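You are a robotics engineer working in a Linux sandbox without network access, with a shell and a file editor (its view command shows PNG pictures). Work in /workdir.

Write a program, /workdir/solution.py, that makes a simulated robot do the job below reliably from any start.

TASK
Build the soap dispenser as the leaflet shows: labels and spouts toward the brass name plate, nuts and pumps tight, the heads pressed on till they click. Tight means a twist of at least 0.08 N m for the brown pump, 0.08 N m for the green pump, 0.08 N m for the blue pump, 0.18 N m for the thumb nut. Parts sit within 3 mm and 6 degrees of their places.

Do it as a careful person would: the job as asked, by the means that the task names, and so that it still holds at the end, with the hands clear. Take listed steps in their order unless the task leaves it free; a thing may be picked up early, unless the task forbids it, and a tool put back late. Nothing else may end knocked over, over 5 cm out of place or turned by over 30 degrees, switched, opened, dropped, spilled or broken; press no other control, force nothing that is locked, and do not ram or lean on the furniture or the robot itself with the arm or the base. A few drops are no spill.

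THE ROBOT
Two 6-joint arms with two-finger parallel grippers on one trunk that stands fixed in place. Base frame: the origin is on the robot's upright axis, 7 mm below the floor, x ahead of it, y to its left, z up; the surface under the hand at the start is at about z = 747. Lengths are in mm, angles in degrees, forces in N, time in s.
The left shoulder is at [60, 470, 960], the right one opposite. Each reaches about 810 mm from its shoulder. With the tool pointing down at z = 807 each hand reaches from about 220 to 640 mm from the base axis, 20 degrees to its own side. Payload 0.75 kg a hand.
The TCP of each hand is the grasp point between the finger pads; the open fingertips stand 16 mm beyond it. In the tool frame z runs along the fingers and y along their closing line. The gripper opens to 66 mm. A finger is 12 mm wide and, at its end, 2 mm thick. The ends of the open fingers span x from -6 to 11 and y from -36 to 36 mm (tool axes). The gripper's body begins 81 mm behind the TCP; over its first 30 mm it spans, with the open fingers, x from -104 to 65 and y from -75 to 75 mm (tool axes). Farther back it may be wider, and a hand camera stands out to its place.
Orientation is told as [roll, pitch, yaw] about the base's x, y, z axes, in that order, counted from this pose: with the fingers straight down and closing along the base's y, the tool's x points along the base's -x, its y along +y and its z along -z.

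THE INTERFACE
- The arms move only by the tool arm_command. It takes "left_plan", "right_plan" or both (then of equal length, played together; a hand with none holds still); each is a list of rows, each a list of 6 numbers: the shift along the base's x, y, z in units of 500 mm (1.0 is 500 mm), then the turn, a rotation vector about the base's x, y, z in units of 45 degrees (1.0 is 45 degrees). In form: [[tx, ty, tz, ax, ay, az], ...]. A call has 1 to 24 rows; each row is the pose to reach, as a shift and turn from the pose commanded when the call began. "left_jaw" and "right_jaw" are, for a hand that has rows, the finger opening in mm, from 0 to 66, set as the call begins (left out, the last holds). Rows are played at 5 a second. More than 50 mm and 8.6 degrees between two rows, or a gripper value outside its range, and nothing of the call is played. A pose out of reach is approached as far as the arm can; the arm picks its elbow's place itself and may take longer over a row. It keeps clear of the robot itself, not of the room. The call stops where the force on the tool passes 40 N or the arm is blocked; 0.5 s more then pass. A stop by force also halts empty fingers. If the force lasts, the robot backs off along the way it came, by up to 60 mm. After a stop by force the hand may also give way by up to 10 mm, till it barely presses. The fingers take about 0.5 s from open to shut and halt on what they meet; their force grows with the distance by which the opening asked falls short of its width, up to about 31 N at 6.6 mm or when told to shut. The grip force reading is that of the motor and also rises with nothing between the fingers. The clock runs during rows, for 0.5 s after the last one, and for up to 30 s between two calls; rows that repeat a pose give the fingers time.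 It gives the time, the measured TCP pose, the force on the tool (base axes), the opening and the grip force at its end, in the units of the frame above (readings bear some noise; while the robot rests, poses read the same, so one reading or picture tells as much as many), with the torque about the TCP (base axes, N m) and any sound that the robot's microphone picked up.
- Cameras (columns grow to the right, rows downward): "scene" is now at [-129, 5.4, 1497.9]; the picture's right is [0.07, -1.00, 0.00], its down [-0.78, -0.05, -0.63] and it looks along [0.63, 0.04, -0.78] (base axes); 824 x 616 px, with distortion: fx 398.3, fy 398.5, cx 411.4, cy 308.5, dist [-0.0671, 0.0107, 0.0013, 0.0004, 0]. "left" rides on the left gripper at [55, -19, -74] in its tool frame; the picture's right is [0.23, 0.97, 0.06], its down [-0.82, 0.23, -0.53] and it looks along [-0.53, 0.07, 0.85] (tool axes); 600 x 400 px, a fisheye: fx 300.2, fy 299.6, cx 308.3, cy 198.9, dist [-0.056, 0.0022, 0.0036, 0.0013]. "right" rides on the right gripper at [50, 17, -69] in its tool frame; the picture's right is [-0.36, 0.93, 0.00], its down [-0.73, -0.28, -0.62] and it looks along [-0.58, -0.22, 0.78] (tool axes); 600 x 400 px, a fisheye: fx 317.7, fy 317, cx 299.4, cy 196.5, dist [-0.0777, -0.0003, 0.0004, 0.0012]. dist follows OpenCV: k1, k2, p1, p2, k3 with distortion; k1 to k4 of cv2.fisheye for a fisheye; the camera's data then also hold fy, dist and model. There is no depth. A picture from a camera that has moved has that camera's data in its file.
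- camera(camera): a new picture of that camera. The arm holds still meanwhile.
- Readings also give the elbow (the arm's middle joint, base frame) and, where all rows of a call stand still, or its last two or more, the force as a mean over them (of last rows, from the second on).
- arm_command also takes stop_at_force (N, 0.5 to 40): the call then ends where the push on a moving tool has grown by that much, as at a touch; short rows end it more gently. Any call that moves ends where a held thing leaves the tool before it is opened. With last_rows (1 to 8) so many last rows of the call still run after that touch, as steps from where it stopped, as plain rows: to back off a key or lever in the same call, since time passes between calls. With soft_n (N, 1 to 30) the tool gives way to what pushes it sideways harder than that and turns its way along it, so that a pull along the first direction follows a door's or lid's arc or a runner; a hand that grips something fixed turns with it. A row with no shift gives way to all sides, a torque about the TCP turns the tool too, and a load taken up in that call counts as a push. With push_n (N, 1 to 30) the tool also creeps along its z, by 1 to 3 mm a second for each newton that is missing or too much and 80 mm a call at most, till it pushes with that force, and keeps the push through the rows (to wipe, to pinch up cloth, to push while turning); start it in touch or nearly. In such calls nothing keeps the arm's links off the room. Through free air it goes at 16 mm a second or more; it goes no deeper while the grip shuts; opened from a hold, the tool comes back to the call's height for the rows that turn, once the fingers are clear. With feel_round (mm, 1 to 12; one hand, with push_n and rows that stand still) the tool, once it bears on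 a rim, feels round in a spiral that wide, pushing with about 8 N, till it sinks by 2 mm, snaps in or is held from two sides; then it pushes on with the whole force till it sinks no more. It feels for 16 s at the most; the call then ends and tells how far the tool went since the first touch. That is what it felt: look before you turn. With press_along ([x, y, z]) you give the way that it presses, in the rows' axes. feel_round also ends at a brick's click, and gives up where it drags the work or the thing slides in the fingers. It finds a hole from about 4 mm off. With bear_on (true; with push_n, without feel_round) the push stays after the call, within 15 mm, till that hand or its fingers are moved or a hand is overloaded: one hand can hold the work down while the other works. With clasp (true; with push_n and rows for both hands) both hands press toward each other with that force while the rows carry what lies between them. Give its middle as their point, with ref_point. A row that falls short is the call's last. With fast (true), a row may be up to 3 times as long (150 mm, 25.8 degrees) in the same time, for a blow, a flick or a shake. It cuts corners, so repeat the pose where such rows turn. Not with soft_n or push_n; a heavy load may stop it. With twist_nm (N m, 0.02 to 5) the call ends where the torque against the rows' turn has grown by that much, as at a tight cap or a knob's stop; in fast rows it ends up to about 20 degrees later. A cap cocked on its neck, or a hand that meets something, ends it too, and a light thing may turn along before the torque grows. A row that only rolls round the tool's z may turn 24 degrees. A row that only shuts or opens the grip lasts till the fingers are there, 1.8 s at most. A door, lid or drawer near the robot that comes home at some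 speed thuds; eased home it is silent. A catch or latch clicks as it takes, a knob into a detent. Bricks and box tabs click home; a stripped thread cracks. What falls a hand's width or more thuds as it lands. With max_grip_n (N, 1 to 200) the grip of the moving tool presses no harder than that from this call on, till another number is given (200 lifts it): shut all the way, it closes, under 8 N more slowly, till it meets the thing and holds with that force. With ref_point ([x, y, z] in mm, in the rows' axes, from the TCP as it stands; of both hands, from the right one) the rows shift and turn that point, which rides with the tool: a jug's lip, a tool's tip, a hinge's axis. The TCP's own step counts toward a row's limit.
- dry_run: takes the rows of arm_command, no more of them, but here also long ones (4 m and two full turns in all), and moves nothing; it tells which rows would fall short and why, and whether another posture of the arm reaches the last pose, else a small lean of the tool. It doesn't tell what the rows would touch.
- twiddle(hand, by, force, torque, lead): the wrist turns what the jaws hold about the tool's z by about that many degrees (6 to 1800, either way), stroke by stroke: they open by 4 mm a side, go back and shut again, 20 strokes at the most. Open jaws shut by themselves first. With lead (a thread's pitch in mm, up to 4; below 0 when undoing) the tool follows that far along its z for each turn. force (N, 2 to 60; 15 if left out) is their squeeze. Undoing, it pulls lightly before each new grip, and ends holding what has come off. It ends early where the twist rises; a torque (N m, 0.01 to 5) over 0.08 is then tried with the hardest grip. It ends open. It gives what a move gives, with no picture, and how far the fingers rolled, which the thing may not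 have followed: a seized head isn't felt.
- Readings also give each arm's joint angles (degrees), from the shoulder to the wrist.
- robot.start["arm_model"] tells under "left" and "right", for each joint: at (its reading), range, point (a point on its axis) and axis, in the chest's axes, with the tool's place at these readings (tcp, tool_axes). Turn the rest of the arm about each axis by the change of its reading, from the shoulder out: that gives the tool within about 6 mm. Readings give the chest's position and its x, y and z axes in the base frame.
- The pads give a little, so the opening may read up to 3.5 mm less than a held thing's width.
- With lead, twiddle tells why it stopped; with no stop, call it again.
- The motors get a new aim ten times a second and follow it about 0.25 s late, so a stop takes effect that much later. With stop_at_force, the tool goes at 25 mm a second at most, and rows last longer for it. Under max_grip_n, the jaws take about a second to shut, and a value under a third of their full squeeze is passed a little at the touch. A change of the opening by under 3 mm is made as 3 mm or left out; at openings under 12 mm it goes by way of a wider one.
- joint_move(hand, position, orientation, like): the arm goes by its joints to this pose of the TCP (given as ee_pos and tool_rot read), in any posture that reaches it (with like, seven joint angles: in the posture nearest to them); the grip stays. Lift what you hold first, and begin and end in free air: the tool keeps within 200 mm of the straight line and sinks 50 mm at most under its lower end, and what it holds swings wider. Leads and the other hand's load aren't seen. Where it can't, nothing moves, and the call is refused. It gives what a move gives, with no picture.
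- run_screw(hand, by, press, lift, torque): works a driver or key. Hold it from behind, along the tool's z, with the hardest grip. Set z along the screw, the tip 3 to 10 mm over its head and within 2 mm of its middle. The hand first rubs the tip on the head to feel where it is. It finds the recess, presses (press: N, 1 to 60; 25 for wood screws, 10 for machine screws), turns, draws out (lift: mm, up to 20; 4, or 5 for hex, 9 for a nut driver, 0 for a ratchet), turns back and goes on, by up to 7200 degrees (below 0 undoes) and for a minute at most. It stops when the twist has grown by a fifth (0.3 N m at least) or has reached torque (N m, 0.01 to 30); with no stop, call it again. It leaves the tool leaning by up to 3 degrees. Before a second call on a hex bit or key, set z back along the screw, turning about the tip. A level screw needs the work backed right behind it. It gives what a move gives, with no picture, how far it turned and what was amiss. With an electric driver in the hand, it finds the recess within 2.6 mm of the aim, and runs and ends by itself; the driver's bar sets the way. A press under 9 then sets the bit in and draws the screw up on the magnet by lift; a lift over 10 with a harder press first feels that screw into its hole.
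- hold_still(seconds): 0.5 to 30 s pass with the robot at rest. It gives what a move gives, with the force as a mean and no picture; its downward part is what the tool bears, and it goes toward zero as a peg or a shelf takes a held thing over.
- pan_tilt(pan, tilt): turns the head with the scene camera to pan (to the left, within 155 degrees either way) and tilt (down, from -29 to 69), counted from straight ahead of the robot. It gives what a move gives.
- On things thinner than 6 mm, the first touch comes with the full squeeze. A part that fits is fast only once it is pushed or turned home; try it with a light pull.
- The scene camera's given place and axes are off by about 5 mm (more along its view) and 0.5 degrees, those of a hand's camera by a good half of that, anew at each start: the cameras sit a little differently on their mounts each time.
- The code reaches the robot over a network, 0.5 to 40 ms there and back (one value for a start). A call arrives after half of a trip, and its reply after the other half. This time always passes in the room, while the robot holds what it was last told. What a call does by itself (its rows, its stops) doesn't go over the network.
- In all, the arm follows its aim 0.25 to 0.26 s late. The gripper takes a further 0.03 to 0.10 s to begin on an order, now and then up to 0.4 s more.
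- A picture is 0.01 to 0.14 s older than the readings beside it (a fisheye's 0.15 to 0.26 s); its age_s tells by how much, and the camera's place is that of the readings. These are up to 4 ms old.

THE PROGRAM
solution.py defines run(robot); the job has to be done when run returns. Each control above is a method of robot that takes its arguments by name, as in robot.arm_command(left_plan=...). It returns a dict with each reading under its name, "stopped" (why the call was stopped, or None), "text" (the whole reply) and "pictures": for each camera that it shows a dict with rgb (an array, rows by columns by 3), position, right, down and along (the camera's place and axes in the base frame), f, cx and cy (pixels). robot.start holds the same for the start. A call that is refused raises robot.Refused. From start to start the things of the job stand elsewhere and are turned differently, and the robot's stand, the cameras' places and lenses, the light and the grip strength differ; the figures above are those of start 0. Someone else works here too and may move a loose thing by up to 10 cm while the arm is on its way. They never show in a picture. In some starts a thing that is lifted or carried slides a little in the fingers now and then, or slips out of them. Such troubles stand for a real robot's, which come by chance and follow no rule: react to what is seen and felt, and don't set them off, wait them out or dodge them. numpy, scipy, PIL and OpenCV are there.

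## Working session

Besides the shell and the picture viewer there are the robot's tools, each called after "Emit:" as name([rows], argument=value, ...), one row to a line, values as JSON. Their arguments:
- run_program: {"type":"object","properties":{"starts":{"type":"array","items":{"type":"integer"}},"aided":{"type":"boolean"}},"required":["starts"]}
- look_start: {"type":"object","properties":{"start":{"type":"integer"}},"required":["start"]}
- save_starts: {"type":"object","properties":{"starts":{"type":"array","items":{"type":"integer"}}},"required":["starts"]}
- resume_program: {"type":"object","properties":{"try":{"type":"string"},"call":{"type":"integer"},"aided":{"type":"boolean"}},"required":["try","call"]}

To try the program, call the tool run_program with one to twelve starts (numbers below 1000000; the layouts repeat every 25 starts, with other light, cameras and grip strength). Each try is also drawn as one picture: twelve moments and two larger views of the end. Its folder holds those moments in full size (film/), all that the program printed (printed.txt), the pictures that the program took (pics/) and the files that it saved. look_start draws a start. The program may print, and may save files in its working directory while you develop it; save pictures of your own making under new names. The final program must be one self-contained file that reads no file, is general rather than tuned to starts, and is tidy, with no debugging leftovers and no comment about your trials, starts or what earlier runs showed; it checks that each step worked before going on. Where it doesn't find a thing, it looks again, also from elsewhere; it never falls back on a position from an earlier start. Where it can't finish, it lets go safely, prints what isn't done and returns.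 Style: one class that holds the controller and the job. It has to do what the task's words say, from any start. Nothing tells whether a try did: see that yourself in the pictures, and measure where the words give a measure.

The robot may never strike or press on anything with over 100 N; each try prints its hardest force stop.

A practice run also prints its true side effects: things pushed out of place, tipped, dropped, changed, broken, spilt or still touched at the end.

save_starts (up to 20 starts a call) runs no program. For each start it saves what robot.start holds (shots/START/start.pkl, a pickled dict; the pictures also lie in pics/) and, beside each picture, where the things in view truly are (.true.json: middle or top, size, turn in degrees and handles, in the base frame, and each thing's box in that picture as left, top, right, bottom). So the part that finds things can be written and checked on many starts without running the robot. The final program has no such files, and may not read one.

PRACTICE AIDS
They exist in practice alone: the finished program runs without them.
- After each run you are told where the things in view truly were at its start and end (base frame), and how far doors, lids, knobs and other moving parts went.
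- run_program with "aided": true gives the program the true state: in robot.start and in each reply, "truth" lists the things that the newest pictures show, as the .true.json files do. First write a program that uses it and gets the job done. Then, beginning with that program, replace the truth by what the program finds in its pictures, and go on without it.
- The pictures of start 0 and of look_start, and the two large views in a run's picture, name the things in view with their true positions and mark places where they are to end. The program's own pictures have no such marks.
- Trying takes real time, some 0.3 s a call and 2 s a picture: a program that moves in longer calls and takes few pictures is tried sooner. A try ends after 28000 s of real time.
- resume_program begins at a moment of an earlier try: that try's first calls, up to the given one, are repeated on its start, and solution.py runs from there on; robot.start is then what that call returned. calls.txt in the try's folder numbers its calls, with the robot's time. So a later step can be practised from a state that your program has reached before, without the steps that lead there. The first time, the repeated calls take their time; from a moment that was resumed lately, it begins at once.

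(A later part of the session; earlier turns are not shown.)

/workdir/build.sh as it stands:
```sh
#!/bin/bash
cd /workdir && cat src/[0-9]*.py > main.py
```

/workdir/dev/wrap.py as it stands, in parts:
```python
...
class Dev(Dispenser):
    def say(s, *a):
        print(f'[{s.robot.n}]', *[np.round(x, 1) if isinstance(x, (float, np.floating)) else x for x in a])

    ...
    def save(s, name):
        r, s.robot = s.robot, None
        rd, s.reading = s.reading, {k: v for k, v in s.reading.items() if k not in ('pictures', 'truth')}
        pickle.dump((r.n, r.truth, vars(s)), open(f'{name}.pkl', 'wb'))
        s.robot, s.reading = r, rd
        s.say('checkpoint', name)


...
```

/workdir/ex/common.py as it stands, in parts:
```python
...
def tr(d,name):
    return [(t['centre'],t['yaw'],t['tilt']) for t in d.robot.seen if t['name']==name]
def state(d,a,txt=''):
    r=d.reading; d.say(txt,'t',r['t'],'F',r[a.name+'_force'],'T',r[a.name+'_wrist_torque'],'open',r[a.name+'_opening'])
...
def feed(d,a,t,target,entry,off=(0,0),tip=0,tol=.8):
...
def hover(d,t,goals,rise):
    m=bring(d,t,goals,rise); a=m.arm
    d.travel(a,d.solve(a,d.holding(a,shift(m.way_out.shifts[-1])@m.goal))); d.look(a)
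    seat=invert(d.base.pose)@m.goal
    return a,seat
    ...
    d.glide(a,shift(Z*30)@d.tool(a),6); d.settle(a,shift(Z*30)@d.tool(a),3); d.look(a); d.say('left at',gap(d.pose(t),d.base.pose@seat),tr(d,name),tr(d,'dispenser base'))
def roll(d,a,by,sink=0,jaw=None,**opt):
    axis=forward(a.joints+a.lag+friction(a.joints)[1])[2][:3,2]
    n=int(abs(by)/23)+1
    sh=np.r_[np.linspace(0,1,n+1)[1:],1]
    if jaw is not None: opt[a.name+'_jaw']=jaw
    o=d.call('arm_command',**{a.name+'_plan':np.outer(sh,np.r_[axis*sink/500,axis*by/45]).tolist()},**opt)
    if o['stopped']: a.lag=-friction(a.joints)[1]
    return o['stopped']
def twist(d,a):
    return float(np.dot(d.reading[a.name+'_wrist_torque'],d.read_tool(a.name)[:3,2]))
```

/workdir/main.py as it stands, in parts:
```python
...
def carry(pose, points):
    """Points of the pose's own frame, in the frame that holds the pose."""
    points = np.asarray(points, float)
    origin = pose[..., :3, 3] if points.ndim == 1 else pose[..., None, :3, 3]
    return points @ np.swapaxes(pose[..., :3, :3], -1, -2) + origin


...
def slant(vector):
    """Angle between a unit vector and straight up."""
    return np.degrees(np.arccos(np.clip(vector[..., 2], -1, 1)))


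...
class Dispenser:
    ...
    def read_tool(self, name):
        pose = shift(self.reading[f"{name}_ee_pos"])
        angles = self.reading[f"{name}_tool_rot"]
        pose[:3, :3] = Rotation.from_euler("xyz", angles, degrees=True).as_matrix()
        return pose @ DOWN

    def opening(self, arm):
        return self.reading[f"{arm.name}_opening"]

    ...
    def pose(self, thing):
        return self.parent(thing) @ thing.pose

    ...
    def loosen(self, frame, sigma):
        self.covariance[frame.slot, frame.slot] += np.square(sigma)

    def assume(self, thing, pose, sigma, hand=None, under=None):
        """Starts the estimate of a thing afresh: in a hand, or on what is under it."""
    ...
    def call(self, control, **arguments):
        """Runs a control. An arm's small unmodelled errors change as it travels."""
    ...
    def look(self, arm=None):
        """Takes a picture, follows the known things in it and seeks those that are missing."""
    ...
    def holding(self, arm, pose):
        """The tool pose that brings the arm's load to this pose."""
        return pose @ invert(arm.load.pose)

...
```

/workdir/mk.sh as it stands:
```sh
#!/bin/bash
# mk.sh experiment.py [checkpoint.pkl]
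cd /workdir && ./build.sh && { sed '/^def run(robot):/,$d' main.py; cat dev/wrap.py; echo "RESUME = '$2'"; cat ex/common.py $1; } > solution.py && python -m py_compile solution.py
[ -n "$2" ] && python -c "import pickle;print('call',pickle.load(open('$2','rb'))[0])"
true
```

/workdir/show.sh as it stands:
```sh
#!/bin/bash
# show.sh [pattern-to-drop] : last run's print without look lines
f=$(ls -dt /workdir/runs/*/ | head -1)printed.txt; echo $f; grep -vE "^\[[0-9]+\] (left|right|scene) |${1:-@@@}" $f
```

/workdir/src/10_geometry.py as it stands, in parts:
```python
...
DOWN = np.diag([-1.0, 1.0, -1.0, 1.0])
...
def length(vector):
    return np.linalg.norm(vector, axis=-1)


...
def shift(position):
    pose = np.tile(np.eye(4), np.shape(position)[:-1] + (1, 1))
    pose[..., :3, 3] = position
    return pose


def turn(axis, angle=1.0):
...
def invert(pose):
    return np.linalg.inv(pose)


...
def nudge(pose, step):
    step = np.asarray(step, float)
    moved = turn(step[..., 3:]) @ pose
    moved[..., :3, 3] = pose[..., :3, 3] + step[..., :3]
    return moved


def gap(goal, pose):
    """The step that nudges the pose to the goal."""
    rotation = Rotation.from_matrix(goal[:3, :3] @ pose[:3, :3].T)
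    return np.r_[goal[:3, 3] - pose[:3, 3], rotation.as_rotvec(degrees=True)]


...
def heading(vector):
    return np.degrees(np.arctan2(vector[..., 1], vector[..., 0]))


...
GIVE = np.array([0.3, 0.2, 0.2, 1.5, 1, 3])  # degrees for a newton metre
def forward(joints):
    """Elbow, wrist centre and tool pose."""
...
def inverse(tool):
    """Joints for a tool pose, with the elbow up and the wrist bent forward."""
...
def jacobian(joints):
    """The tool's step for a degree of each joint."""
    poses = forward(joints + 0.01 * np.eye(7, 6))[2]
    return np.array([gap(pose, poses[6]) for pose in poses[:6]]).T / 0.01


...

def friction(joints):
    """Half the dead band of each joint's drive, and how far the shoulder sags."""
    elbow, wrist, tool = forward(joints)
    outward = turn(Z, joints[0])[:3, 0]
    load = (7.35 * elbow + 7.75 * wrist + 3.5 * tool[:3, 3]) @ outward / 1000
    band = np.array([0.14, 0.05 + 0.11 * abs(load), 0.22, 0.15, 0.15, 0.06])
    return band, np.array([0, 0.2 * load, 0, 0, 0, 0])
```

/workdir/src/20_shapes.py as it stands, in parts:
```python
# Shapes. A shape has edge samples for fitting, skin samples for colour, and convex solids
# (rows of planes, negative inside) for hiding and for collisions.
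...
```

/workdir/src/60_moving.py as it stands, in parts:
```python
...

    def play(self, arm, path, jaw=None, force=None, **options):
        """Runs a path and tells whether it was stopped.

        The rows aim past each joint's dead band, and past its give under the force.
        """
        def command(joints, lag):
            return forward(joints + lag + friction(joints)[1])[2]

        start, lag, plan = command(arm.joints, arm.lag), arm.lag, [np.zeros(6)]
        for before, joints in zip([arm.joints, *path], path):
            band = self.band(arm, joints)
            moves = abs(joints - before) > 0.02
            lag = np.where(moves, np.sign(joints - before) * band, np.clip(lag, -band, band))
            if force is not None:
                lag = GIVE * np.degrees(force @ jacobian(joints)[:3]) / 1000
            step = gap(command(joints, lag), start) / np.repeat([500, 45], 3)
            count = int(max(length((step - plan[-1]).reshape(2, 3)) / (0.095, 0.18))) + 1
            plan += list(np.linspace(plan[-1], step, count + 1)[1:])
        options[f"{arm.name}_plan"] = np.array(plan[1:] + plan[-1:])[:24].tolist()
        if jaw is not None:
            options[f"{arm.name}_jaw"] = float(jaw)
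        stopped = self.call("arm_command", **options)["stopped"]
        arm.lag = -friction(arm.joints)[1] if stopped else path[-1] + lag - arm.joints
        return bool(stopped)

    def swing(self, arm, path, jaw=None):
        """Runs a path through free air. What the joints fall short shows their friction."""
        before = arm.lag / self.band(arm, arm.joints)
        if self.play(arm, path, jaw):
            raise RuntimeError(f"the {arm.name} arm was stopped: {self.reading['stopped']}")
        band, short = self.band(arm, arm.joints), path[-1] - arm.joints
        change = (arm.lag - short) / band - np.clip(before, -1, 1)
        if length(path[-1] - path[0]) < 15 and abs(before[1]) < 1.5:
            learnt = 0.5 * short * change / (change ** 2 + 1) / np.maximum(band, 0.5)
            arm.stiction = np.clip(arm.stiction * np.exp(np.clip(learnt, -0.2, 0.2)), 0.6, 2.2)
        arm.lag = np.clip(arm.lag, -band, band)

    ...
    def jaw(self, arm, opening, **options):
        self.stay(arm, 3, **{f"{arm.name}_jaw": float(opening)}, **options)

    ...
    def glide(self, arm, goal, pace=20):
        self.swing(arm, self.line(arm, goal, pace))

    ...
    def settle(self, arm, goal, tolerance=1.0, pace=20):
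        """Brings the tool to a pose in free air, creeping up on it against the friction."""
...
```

```bash
cd /workdir && python - <<'EOF'
import re
p='src/10_geometry.py'; s=open(p).read()
old=s[s.index('def friction(joints):'):s.index('# Shapes.')] if '# Shapes.' in s else s[s.index('def friction(joints):'):]
new='''def friction(joints):
    """Half the dead band of each joint's drive, and the lead that makes up for its sag."""
    elbow, wrist, tool = forward(joints)
    spans = np.array([elbow, wrist - elbow, tool[:3, 3] - wrist]) @ turn(Z, joints[0])[:3, 0]
    upper, lower = np.array([[18.6, 11.25, 3.5], [0, 11.25, 3.5]]) @ spans / 1000
    band = np.array([0.14, 0.05 + 0.11 * abs(upper), 0.22, 0.15, 0.15, 0.06])
    return band, np.array([0, -0.14 * upper, -0.2 * lower, 0, 0, 0])


'''
s=s.replace(old,new); open(p,'w').write(s)
p='src/60_moving.py'; s=open(p).read()
old=s[s.index('    def play(self'):s.index('    def swing(self')]
new='''    def play(self, arm, path, jaw=None, force=None, **options):
        """Runs a path and tells whether it was stopped.

        The rows aim past each joint's dead band, and past its give under the force.
        """
        start, lag, plan = commanded(arm.joints, arm.lag), arm.lag, [np.zeros(6)]
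        for before, joints in zip([arm.joints, *path], path):
            band = self.band(arm, joints)
            moves = abs(joints - before) > 0.02
            lag = np.where(moves, np.sign(joints - before) * band, np.clip(lag, -band, band))
            if force is not None:
                lag = GIVE * np.degrees(force @ jacobian(joints)[:3]) / 1000
            step = gap(commanded(joints, lag), start)
            count = int(max(length((step - plan[-1]).reshape(2, 3)) / (47, 8.1))) + 1
            plan += list(np.linspace(plan[-1], step, count + 1)[1:])
        if jaw is not None:
            options[f"{arm.name}_jaw"] = float(jaw)
        return self.send(arm, plan[1:], path[-1] + lag, **options)

    def send(self, arm, steps, aim, **options):
        """Plays steps from the commanded pose, which end with the joints aimed at these angles."""
        plan = np.array([*steps[:23], steps[:24][-1]]) / np.repeat([500, 45], 3)
        reply = self.call("arm_command", **{f"{arm.name}_plan": plan.tolist()}, **options)
        stopped = bool(reply["stopped"]) or "out of reach" in reply["text"] or len(steps) > 24
        arm.lag = -friction(arm.joints)[1] * bool(reply["stopped"]) if stopped else aim - arm.joints
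        return stopped

    def roll(self, arm, angle, pace=23, pitch=0, **options):
        """Turns the wrist alone to an angle, following a thread. Tells whether it was stopped."""
        axis, by = commanded(arm.joints, arm.lag)[:3, 2], angle - arm.joints[5] - arm.lag[5]
        step = np.r_[axis * pitch / 360, axis] * by
        aim = inverse(nudge(commanded(arm.joints, arm.lag), step)) - friction(arm.joints)[1]
        return self.send(arm, np.linspace(0 * step, step, int(abs(by) / pace) + 2)[1:], aim, **options)

'''
s=s.replace(old,new); open(p,'w').write(s)
p='src/10_geometry.py'; s=open(p).read()
s=s.rstrip('\n')+'''


def commanded(joints, lag):
    """The pose that has to be commanded for the joints to trail it by this lag."""
    return forward(joints + lag + friction(joints)[1])[2]


'''
open(p,'w').write(s)
EOF
tail -22 src/10_geometry.py; head -3 src/20_shapes.py
python - <<'EOF'
s=open('/workdir/ex/common.py').read()
s=s[:s.index('def roll(')]+'''def twist(d,a):
    return round(float(np.dot(d.reading[a.name+'_wrist_torque'],d.read_tool(a.name)[:3,2])),3)
def upright(d,a,pose,height):
    """tool pose over the axis of pose, with the present spin"""
    goal=pose@shift(Z*(height+11))
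    return goal@turn(Z,heading((invert(goal)@d.tool(a))[:3,1])-90)@DOWN
'''
open('/workdir/ex/common.py','w').write(s)
EOF
cat > ex/e6.py <<'EOF'
def experiment(d):
    a=d.arms[0]; t=a.load; seat=shift((-116,0,113.5)); target=lambda:d.base.pose@seat
    d.say(a.joints,gap(d.pose(t),target()),d.tool(a)[:3,2].round(3).tolist()); state(d,a)
    h=6.8
    for k in range(12):
        q=a.joints[5]
        st=d.roll(a,160,pitch=1,twist_nm=0.2); h-=(a.joints[5]-q)/360
        d.say('fwd',st,a.joints,gap(d.tool(a),upright(d,a,target(),h+8)),twist(d,a),d.opening(a),d.reading['left_force'])
        if st and h<2: break
        d.jaw(a,38)
        if k==0:
            a.load=None; d.assume(t,target()@shift(Z*h),(.3,.3,1,.3,.3,1),under=d.base); t.seat=seat
        d.roll(a,-160)
        d.loosen(t,(0,0,1,0,0,0))
        d.look(a); d.say('  h',h,gap(d.pose(t),target()),tr(d,'thumb nut')[:1],tr(d,'dispenser base'))
        d.say('  back',gap(d.tool(a),upright(d,a,target(),h+8)),twist(d,a))
        d.settle(a,upright(d,a,target(),h+8),1,3)
        d.jaw(a,0,max_grip_n=14)
        d.say('  shut',gap(d.tool(a),upright(d,a,target(),h+8)),twist(d,a),d.opening(a))
        if abs(d.opening(a)-25)>3: return
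        if h<2: d.save('nut_near%d'%k)
    d.save('nut_tight')
EOF
./mk.sh ex/e6.py /workdir/runs/018_start0/nut_on.pkl
```

```text
    for start, end in zip(corners, corners[1:]):
        poses = forward(np.linspace(start, end, 5))[2]
        steps = np.array([gap(*pair) for pair in zip(poses[1:], poses)]).reshape(4, 2, 3)
        count = int(np.ceil(4 * np.max(length(steps) / (38, 6.5))))
        path += list(np.linspace(start, end, count + 1)[1:])
    return np.array(path + [corners[-1]])


def friction(joints):
    """Half the dead band of each joint's drive, and the lead that makes up for its sag."""
    elbow, wrist, tool = forward(joints)
    spans = np.array([elbow, wrist - elbow, tool[:3, 3] - wrist]) @ turn(Z, joints[0])[:3, 0]
    upper, lower = np.array([[18.6, 11.25, 3.5], [0, 11.25, 3.5]]) @ spans / 1000
    band = np.array([0.14, 0.05 + 0.11 * abs(upper), 0.22, 0.15, 0.15, 0.06])
    return band, np.array([0, -0.14 * upper, -0.2 * lower, 0, 0, 0])


def commanded(joints, lag):
    """The pose that has to be commanded for the joints to trail it by this lag."""
    return forward(joints + lag + friction(joints)[1])[2]


# Shapes. A shape has edge samples for fitting, skin samples for colour, and convex solids
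# (rows of planes, negative inside) for hiding and for collisions.

call 394
```

Emit:
resume_program(try="018_start0", call=394, aided=true)

```text
start 0: the program ran to its end; ended at 611 s after 61 calls; force stops 0; side effects: none; picture: runs/021_start0/film.png
truly, at the start (base frame, mm): dispenser base middle [348.0, 108.0, 808.0], turned -5.0 degrees; brown bottle middle [417.0, 459.0, 808.0], turned 147.0 degrees; green bottle middle [421.0, 290.0, 808.0], turned -147.0 degrees; blue bottle middle [572.0, 447.0, 808.0], turned -36.0 degrees; lock bar middle [282.0, 335.0, 764.0], turned 100.0 degrees; brown pump middle [465.0, -198.0, 763.0], turned -68.0 degrees; brown pump head middle [305.0, -47.0, 757.0], turned -154.0 degrees; green pump middle [419.0, -451.0, 763.0], turned -59.0 degrees; green pump head middle [502.0, -112.0, 757.0], turned 89.0 degrees; blue pump middle [446.0, 5.0, 763.0], turned -32.0 degrees; blue pump head middle [374.0, -153.0, 757.0], turned -75.0 degrees; thumb nut middle [256.0, -210.0, 755.0], turned -4.0 degrees; thumb nut middle [597.0, -96.0, 755.0], turned -38.0 degrees; pump stand middle [560.0, -246.0, 802.0], turned -70.0 degrees; bar rest middle [284.0, 331.0, 754.0], turned -79.0 degrees; leaflet middle [654.0, 155.0, 879.0], turned -82.0 degrees
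truly, at the end (base frame, mm): dispenser base middle [348.0, 102.0, 808.0], turned -2.0 degrees; brown bottle middle [286.0, 103.0, 820.0], turned -1.0 degrees; green bottle middle [348.0, 102.0, 820.0], turned -1.0 degrees; blue bottle middle [409.0, 99.0, 820.0], turned -2.0 degrees; lock bar middle [347.0, 103.0, 857.0], turned 178.0 degrees; brown pump middle [465.0, -198.0, 763.0], turned -68.0 degrees; brown pump head middle [305.0, -47.0, 757.0], turned -154.0 degrees; green pump middle [419.0, -451.0, 763.0], turned -59.0 degrees; green pump head middle [502.0, -112.0, 757.0], turned 89.0 degrees; blue pump middle [446.0, 5.0, 763.0], turned -32.0 degrees; blue pump head middle [374.0, -153.0, 757.0], turned -75.0 degrees; thumb nut middle [232.0, 105.0, 868.0], turned -76.0 degrees; thumb nut middle [597.0, -96.0, 755.0], turned -38.0 degrees; bar rest middle [284.0, 331.0, 754.0], turned -79.0 degrees; leaflet middle [654.0, 155.0, 879.0], turned -82.0 degrees
.34  0.85  1.21  0.14 -0.43  0.  ] -0.0 25.3
[420] fwd False [-63.08  25.37  94.97  -1.12  60.26 159.78] [-0.48  1.38  2.5   0.19 -0.07  0.  ] -0.1 24.8 [0.0, 1.5, -1.3]
[423] left lf:93 base:59 bar:69 rB:86 gB:82 1N:69
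[423]   h 3.7 [ 0.1   0.56  3.98  0.06  0.12 -0.28] [([233.0, 120.0, 871.0], -90.0, 0)] [([348.0, 109.0, 808.0], -5.0, 0)]
[423]   back [ 0.63  1.94  1.93 -0.01 -0.52  0.  ] 0.0
[427]   shut [ 0.19 -0.06 -0.12 -0.01 -0.01  0.  ] 0.0 25.5
[428] fwd False [-63.13  25.91  94.6   -1.2   59.95 159.37] [ 0.19 -1.2   1.34  0.02 -0.08  0.  ] -0.0 25.5 [2.2, -3.9, -1.6]
[431] left lf:93 base:57 bar:71 rB:86 gB:84 1N:69
[431]   h 2.8 [0.08 0.57 3.01 0.08 0.25 0.04] [([232.0, 118.0, 870.0], -48.0, 0)] [([348.0, 108.0, 808.0], -5.0, 0)]
[431]   back [-1.77  0.07  1.12 -0.08  0.15 -0.  ] 0.1
[433]   shut [ 0.17 -1.83  1.18 -0.63 -0.21  0.  ] -0.0 25.0
[434] fwd False [-62.91  25.67  94.99  -1.58  59.27 160.3 ] [ 0.69 -1.18  2.11 -0.61 -0.03  0.  ] -0.0 24.8 [-1.3, 2.4, 1.4]
[437] left lf:93 base:53 bar:74 rB:86 gB:82 1N:61
[437]   h 1.9 [ 0.1   0.59  2.28  0.13  0.19 -0.11] [([232.0, 119.0, 869.0], 0.0, 0)] [([348.0, 109.0, 808.0], -5.0, 0)]
[437]   back [ 2.23  0.05  2.36 -0.75 -0.27  0.  ] 0.0
[440]   shut [-0.08 -0.45 -0.47  0.05 -0.07  0.  ] 0.0 25.5
[440] checkpoint nut_near5
[441] fwd False [-63.14  25.82  95.31  -1.12  59.15 159.63] [-0.29  0.34  0.5  -0.14 -0.22  0.  ] 0.0 25.5 [0.0, 0.8, -0.6]
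[444] left lf:93 base:58 bar:72 rB:87 gB:83 1N:65
[444]   h 1.1 [ 0.14  0.6   1.59  0.18  0.26 -0.4 ] [([232.0, 119.0, 869.0], 40.0, 0)] [([348.0, 109.0, 808.0], -5.0, 0)]
[444]   back [-0.73  0.2   1.87 -0.13  0.11 -0.  ] -0.0
[445]   shut [-0.06  0.31  1.99 -0.32  0.08  0.  ] -0.0 25.3
[445] checkpoint nut_near6
[446] fwd False [-62.98  25.82  95.14  -1.54  59.71 159.59] [-0.82  1.1   2.13  0.04  0.28 -0.  ] -0.1 25.5 [0.5, -1.2, 1.1]
[449] left lf:93 base:56 bar:66 rB:88 gB:84 1N:53
[449]   h 0.2 [ 0.13  0.6   1.22  0.26  0.26 -0.66] [([232.0, 119.0, 868.0], -78.0, 0)] [([348.0, 109.0, 808.0], -5.0, 0)]
[449]   back [-2.21  0.91  1.05 -0.02  0.01 -0.  ] -0.0
[454]   shut [-0.05 -0.61  1.81 -0.43 -0.24  0.  ] 0.0 25.2
[454] checkpoint nut_near7
[455] arm_command stopped: stopped in row 6 (left hand): the held thing left the tool; the commanded pose is now the measured one
[455] fwd True [-65.35  25.71  95.3   -2.23  60.08 -41.33] [-18.19  -4.89   2.57   0.17   1.03  -0.01] 0.1 0.0 [-0.3, 0.6, 0.4]
[455] checkpoint nut_tight
calls 455 real 121 sim 611.5
```

```bash
cd /workdir && ./show.sh | cut -c1-220
```

```text
/workdir/runs/021_start0/printed.txt
[394] [-59.9  25.5  94.9  -8.2  59.9  17.1] [  0.5  -1.1   6.8  -0.2   0.2 149.4] [-0.088, -0.061, -0.994]
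[394]  t 501.6 F [-0.7, 1.3, 12.5] T [0.24, -0.07, -0.04] open 25.7
[395] fwd False [-60.   26.   95.1  -7.8  60.1 159.2] [ 0.8  1.8 -3.8 -2.3  5.1 -0.1] -0.1 25.5 [-2.8, 4.0, 6.3]
[398]   jump lock bar [61.47 -1.07  2.67 -0.19 -3.64 -0.02 -0.33]
[398]   h 6.4 [ 0.18  0.4   7.49  0.08 -0.07 -1.24] [([233.0, 119.0, 874.0], 143.0, 0)] [([349.0, 109.0, 808.0], -5.0, 0)]
[398]   back [ 0.76  2.09 -6.68 -2.74  4.62  0.07] 0.1
[403]   shut [ 0.24 -1.4   0.46 -0.03 -0.19  0.  ] -0.1 24.8
[404] fwd False [-63.05  26.41  93.55  -0.82  61.37 159.45] [ 2.05 -1.14  0.03  1.    0.02  0.  ] -0.0 24.8 [0.8, -1.3, 4.9]
[407]   h 5.5 [ 0.18  0.44  6.54  0.02  0.   -1.11] [([233.0, 119.0, 873.0], -179.0, 0)] [([349.0, 109.0, 808.0], -5.0, 0)]
[407]   back [ 3.89 -1.96 -2.23  0.09 -0.58  0.  ] 0.0
[414]   shut [ 0.3  -0.48  0.6   0.01 -0.29  0.  ] -0.1 25.5
[415] fwd False [-62.84  25.36  95.06  -1.15  59.96 159.73] [ 1.11  1.68  1.35 -0.   -0.15  0.  ] -0.1 25.5 [3.1, -5.5, -0.5]
[418]   h 4.6 [ 0.12  0.51  5.11  0.05  0.   -0.52] [([233.0, 121.0, 872.0], -139.0, 0)] [([349.0, 110.0, 808.0], -6.0, 0)]
[418]   back [ 0.32  0.71  1.08  0.13 -0.43  0.  ] 0.1
[419]   shut [ 0.34  0.85  1.21  0.14 -0.43  0.  ] -0.0 25.3
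[420] fwd False [-63.08  25.37  94.97  -1.12  60.26 159.78] [-0.48  1.38  2.5   0.19 -0.07  0.  ] -0.1 24.8 [0.0, 1.5, -1.3]
[423]   h 3.7 [ 0.1   0.56  3.98  0.06  0.12 -0.28] [([233.0, 120.0, 871.0], -90.0, 0)] [([348.0, 109.0, 808.0], -5.0, 0)]
[423]   back [ 0.63  1.94  1.93 -0.01 -0.52  0.  ] 0.0
[427]   shut [ 0.19 -0.06 -0.12 -0.01 -0.01  0.  ] 0.0 25.5
[428] fwd False [-63.13  25.91  94.6   -1.2   59.95 159.37] [ 0.19 -1.2   1.34  0.02 -0.08  0.  ] -0.0 25.5 [2.2, -3.9, -1.6]
[431]   h 2.8 [0.08 0.57 3.01 0.08 0.25 0.04] [([232.0, 118.0, 870.0], -48.0, 0)] [([348.0, 108.0, 808.0], -5.0, 0)]
[431]   back [-1.77  0.07  1.12 -0.08  0.15 -0.  ] 0.1
[433]   shut [ 0.17 -1.83  1.18 -0.63 -0.21  0.  ] -0.0 25.0
[434] fwd False [-62.91  25.67  94.99  -1.58  59.27 160.3 ] [ 0.69 -1.18  2.11 -0.61 -0.03  0.  ] -0.0 24.8 [-1.3, 2.4, 1.4]
[437]   h 1.9 [ 0.1   0.59  2.28  0.13  0.19 -0.11] [([232.0, 119.0, 869.0], 0.0, 0)] [([348.0, 109.0, 808.0], -5.0, 0)]
[437]   back [ 2.23  0.05  2.36 -0.75 -0.27  0.  ] 0.0
[440]   shut [-0.08 -0.45 -0.47  0.05 -0.07  0.  ] 0.0 25.5
[440] checkpoint nut_near5
[441] fwd False [-63.14  25.82  95.31  -1.12  59.15 159.63] [-0.29  0.34  0.5  -0.14 -0.22  0.  ] 0.0 25.5 [0.0, 0.8, -0.6]
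[444]   h 1.1 [ 0.14  0.6   1.59  0.18  0.26 -0.4 ] [([232.0, 119.0, 869.0], 40.0, 0)] [([348.0, 109.0, 808.0], -5.0, 0)]
[444]   back [-0.73  0.2   1.87 -0.13  0.11 -0.  ] -0.0
[445]   shut [-0.06  0.31  1.99 -0.32  0.08  0.  ] -0.0 25.3
[445] checkpoint nut_near6
[446] fwd False [-62.98  25.82  95.14  -1.54  59.71 159.59] [-0.82  1.1   2.13  0.04  0.28 -0.  ] -0.1 25.5 [0.5, -1.2, 1.1]
[449]   h 0.2 [ 0.13  0.6   1.22  0.26  0.26 -0.66] [([232.0, 119.0, 868.0], -78.0, 0)] [([348.0, 109.0, 808.0], -5.0, 0)]
[449]   back [-2.21  0.91  1.05 -0.02  0.01 -0.  ] -0.0
[454]   shut [-0.05 -0.61  1.81 -0.43 -0.24  0.  ] 0.0 25.2
[454] checkpoint nut_near7
[455] arm_command stopped: stopped in row 6 (left hand): the held thing left the tool; the commanded pose is now the measured one
[455] fwd True [-65.35  25.71  95.3   -2.23  60.08 -41.33] [-18.19  -4.89   2.57   0.17   1.03  -0.01] 0.1 0.0 [-0.3, 0.6, 0.4]
[455] checkpoint nut_tight
calls 455 real 121 sim 611.5
```

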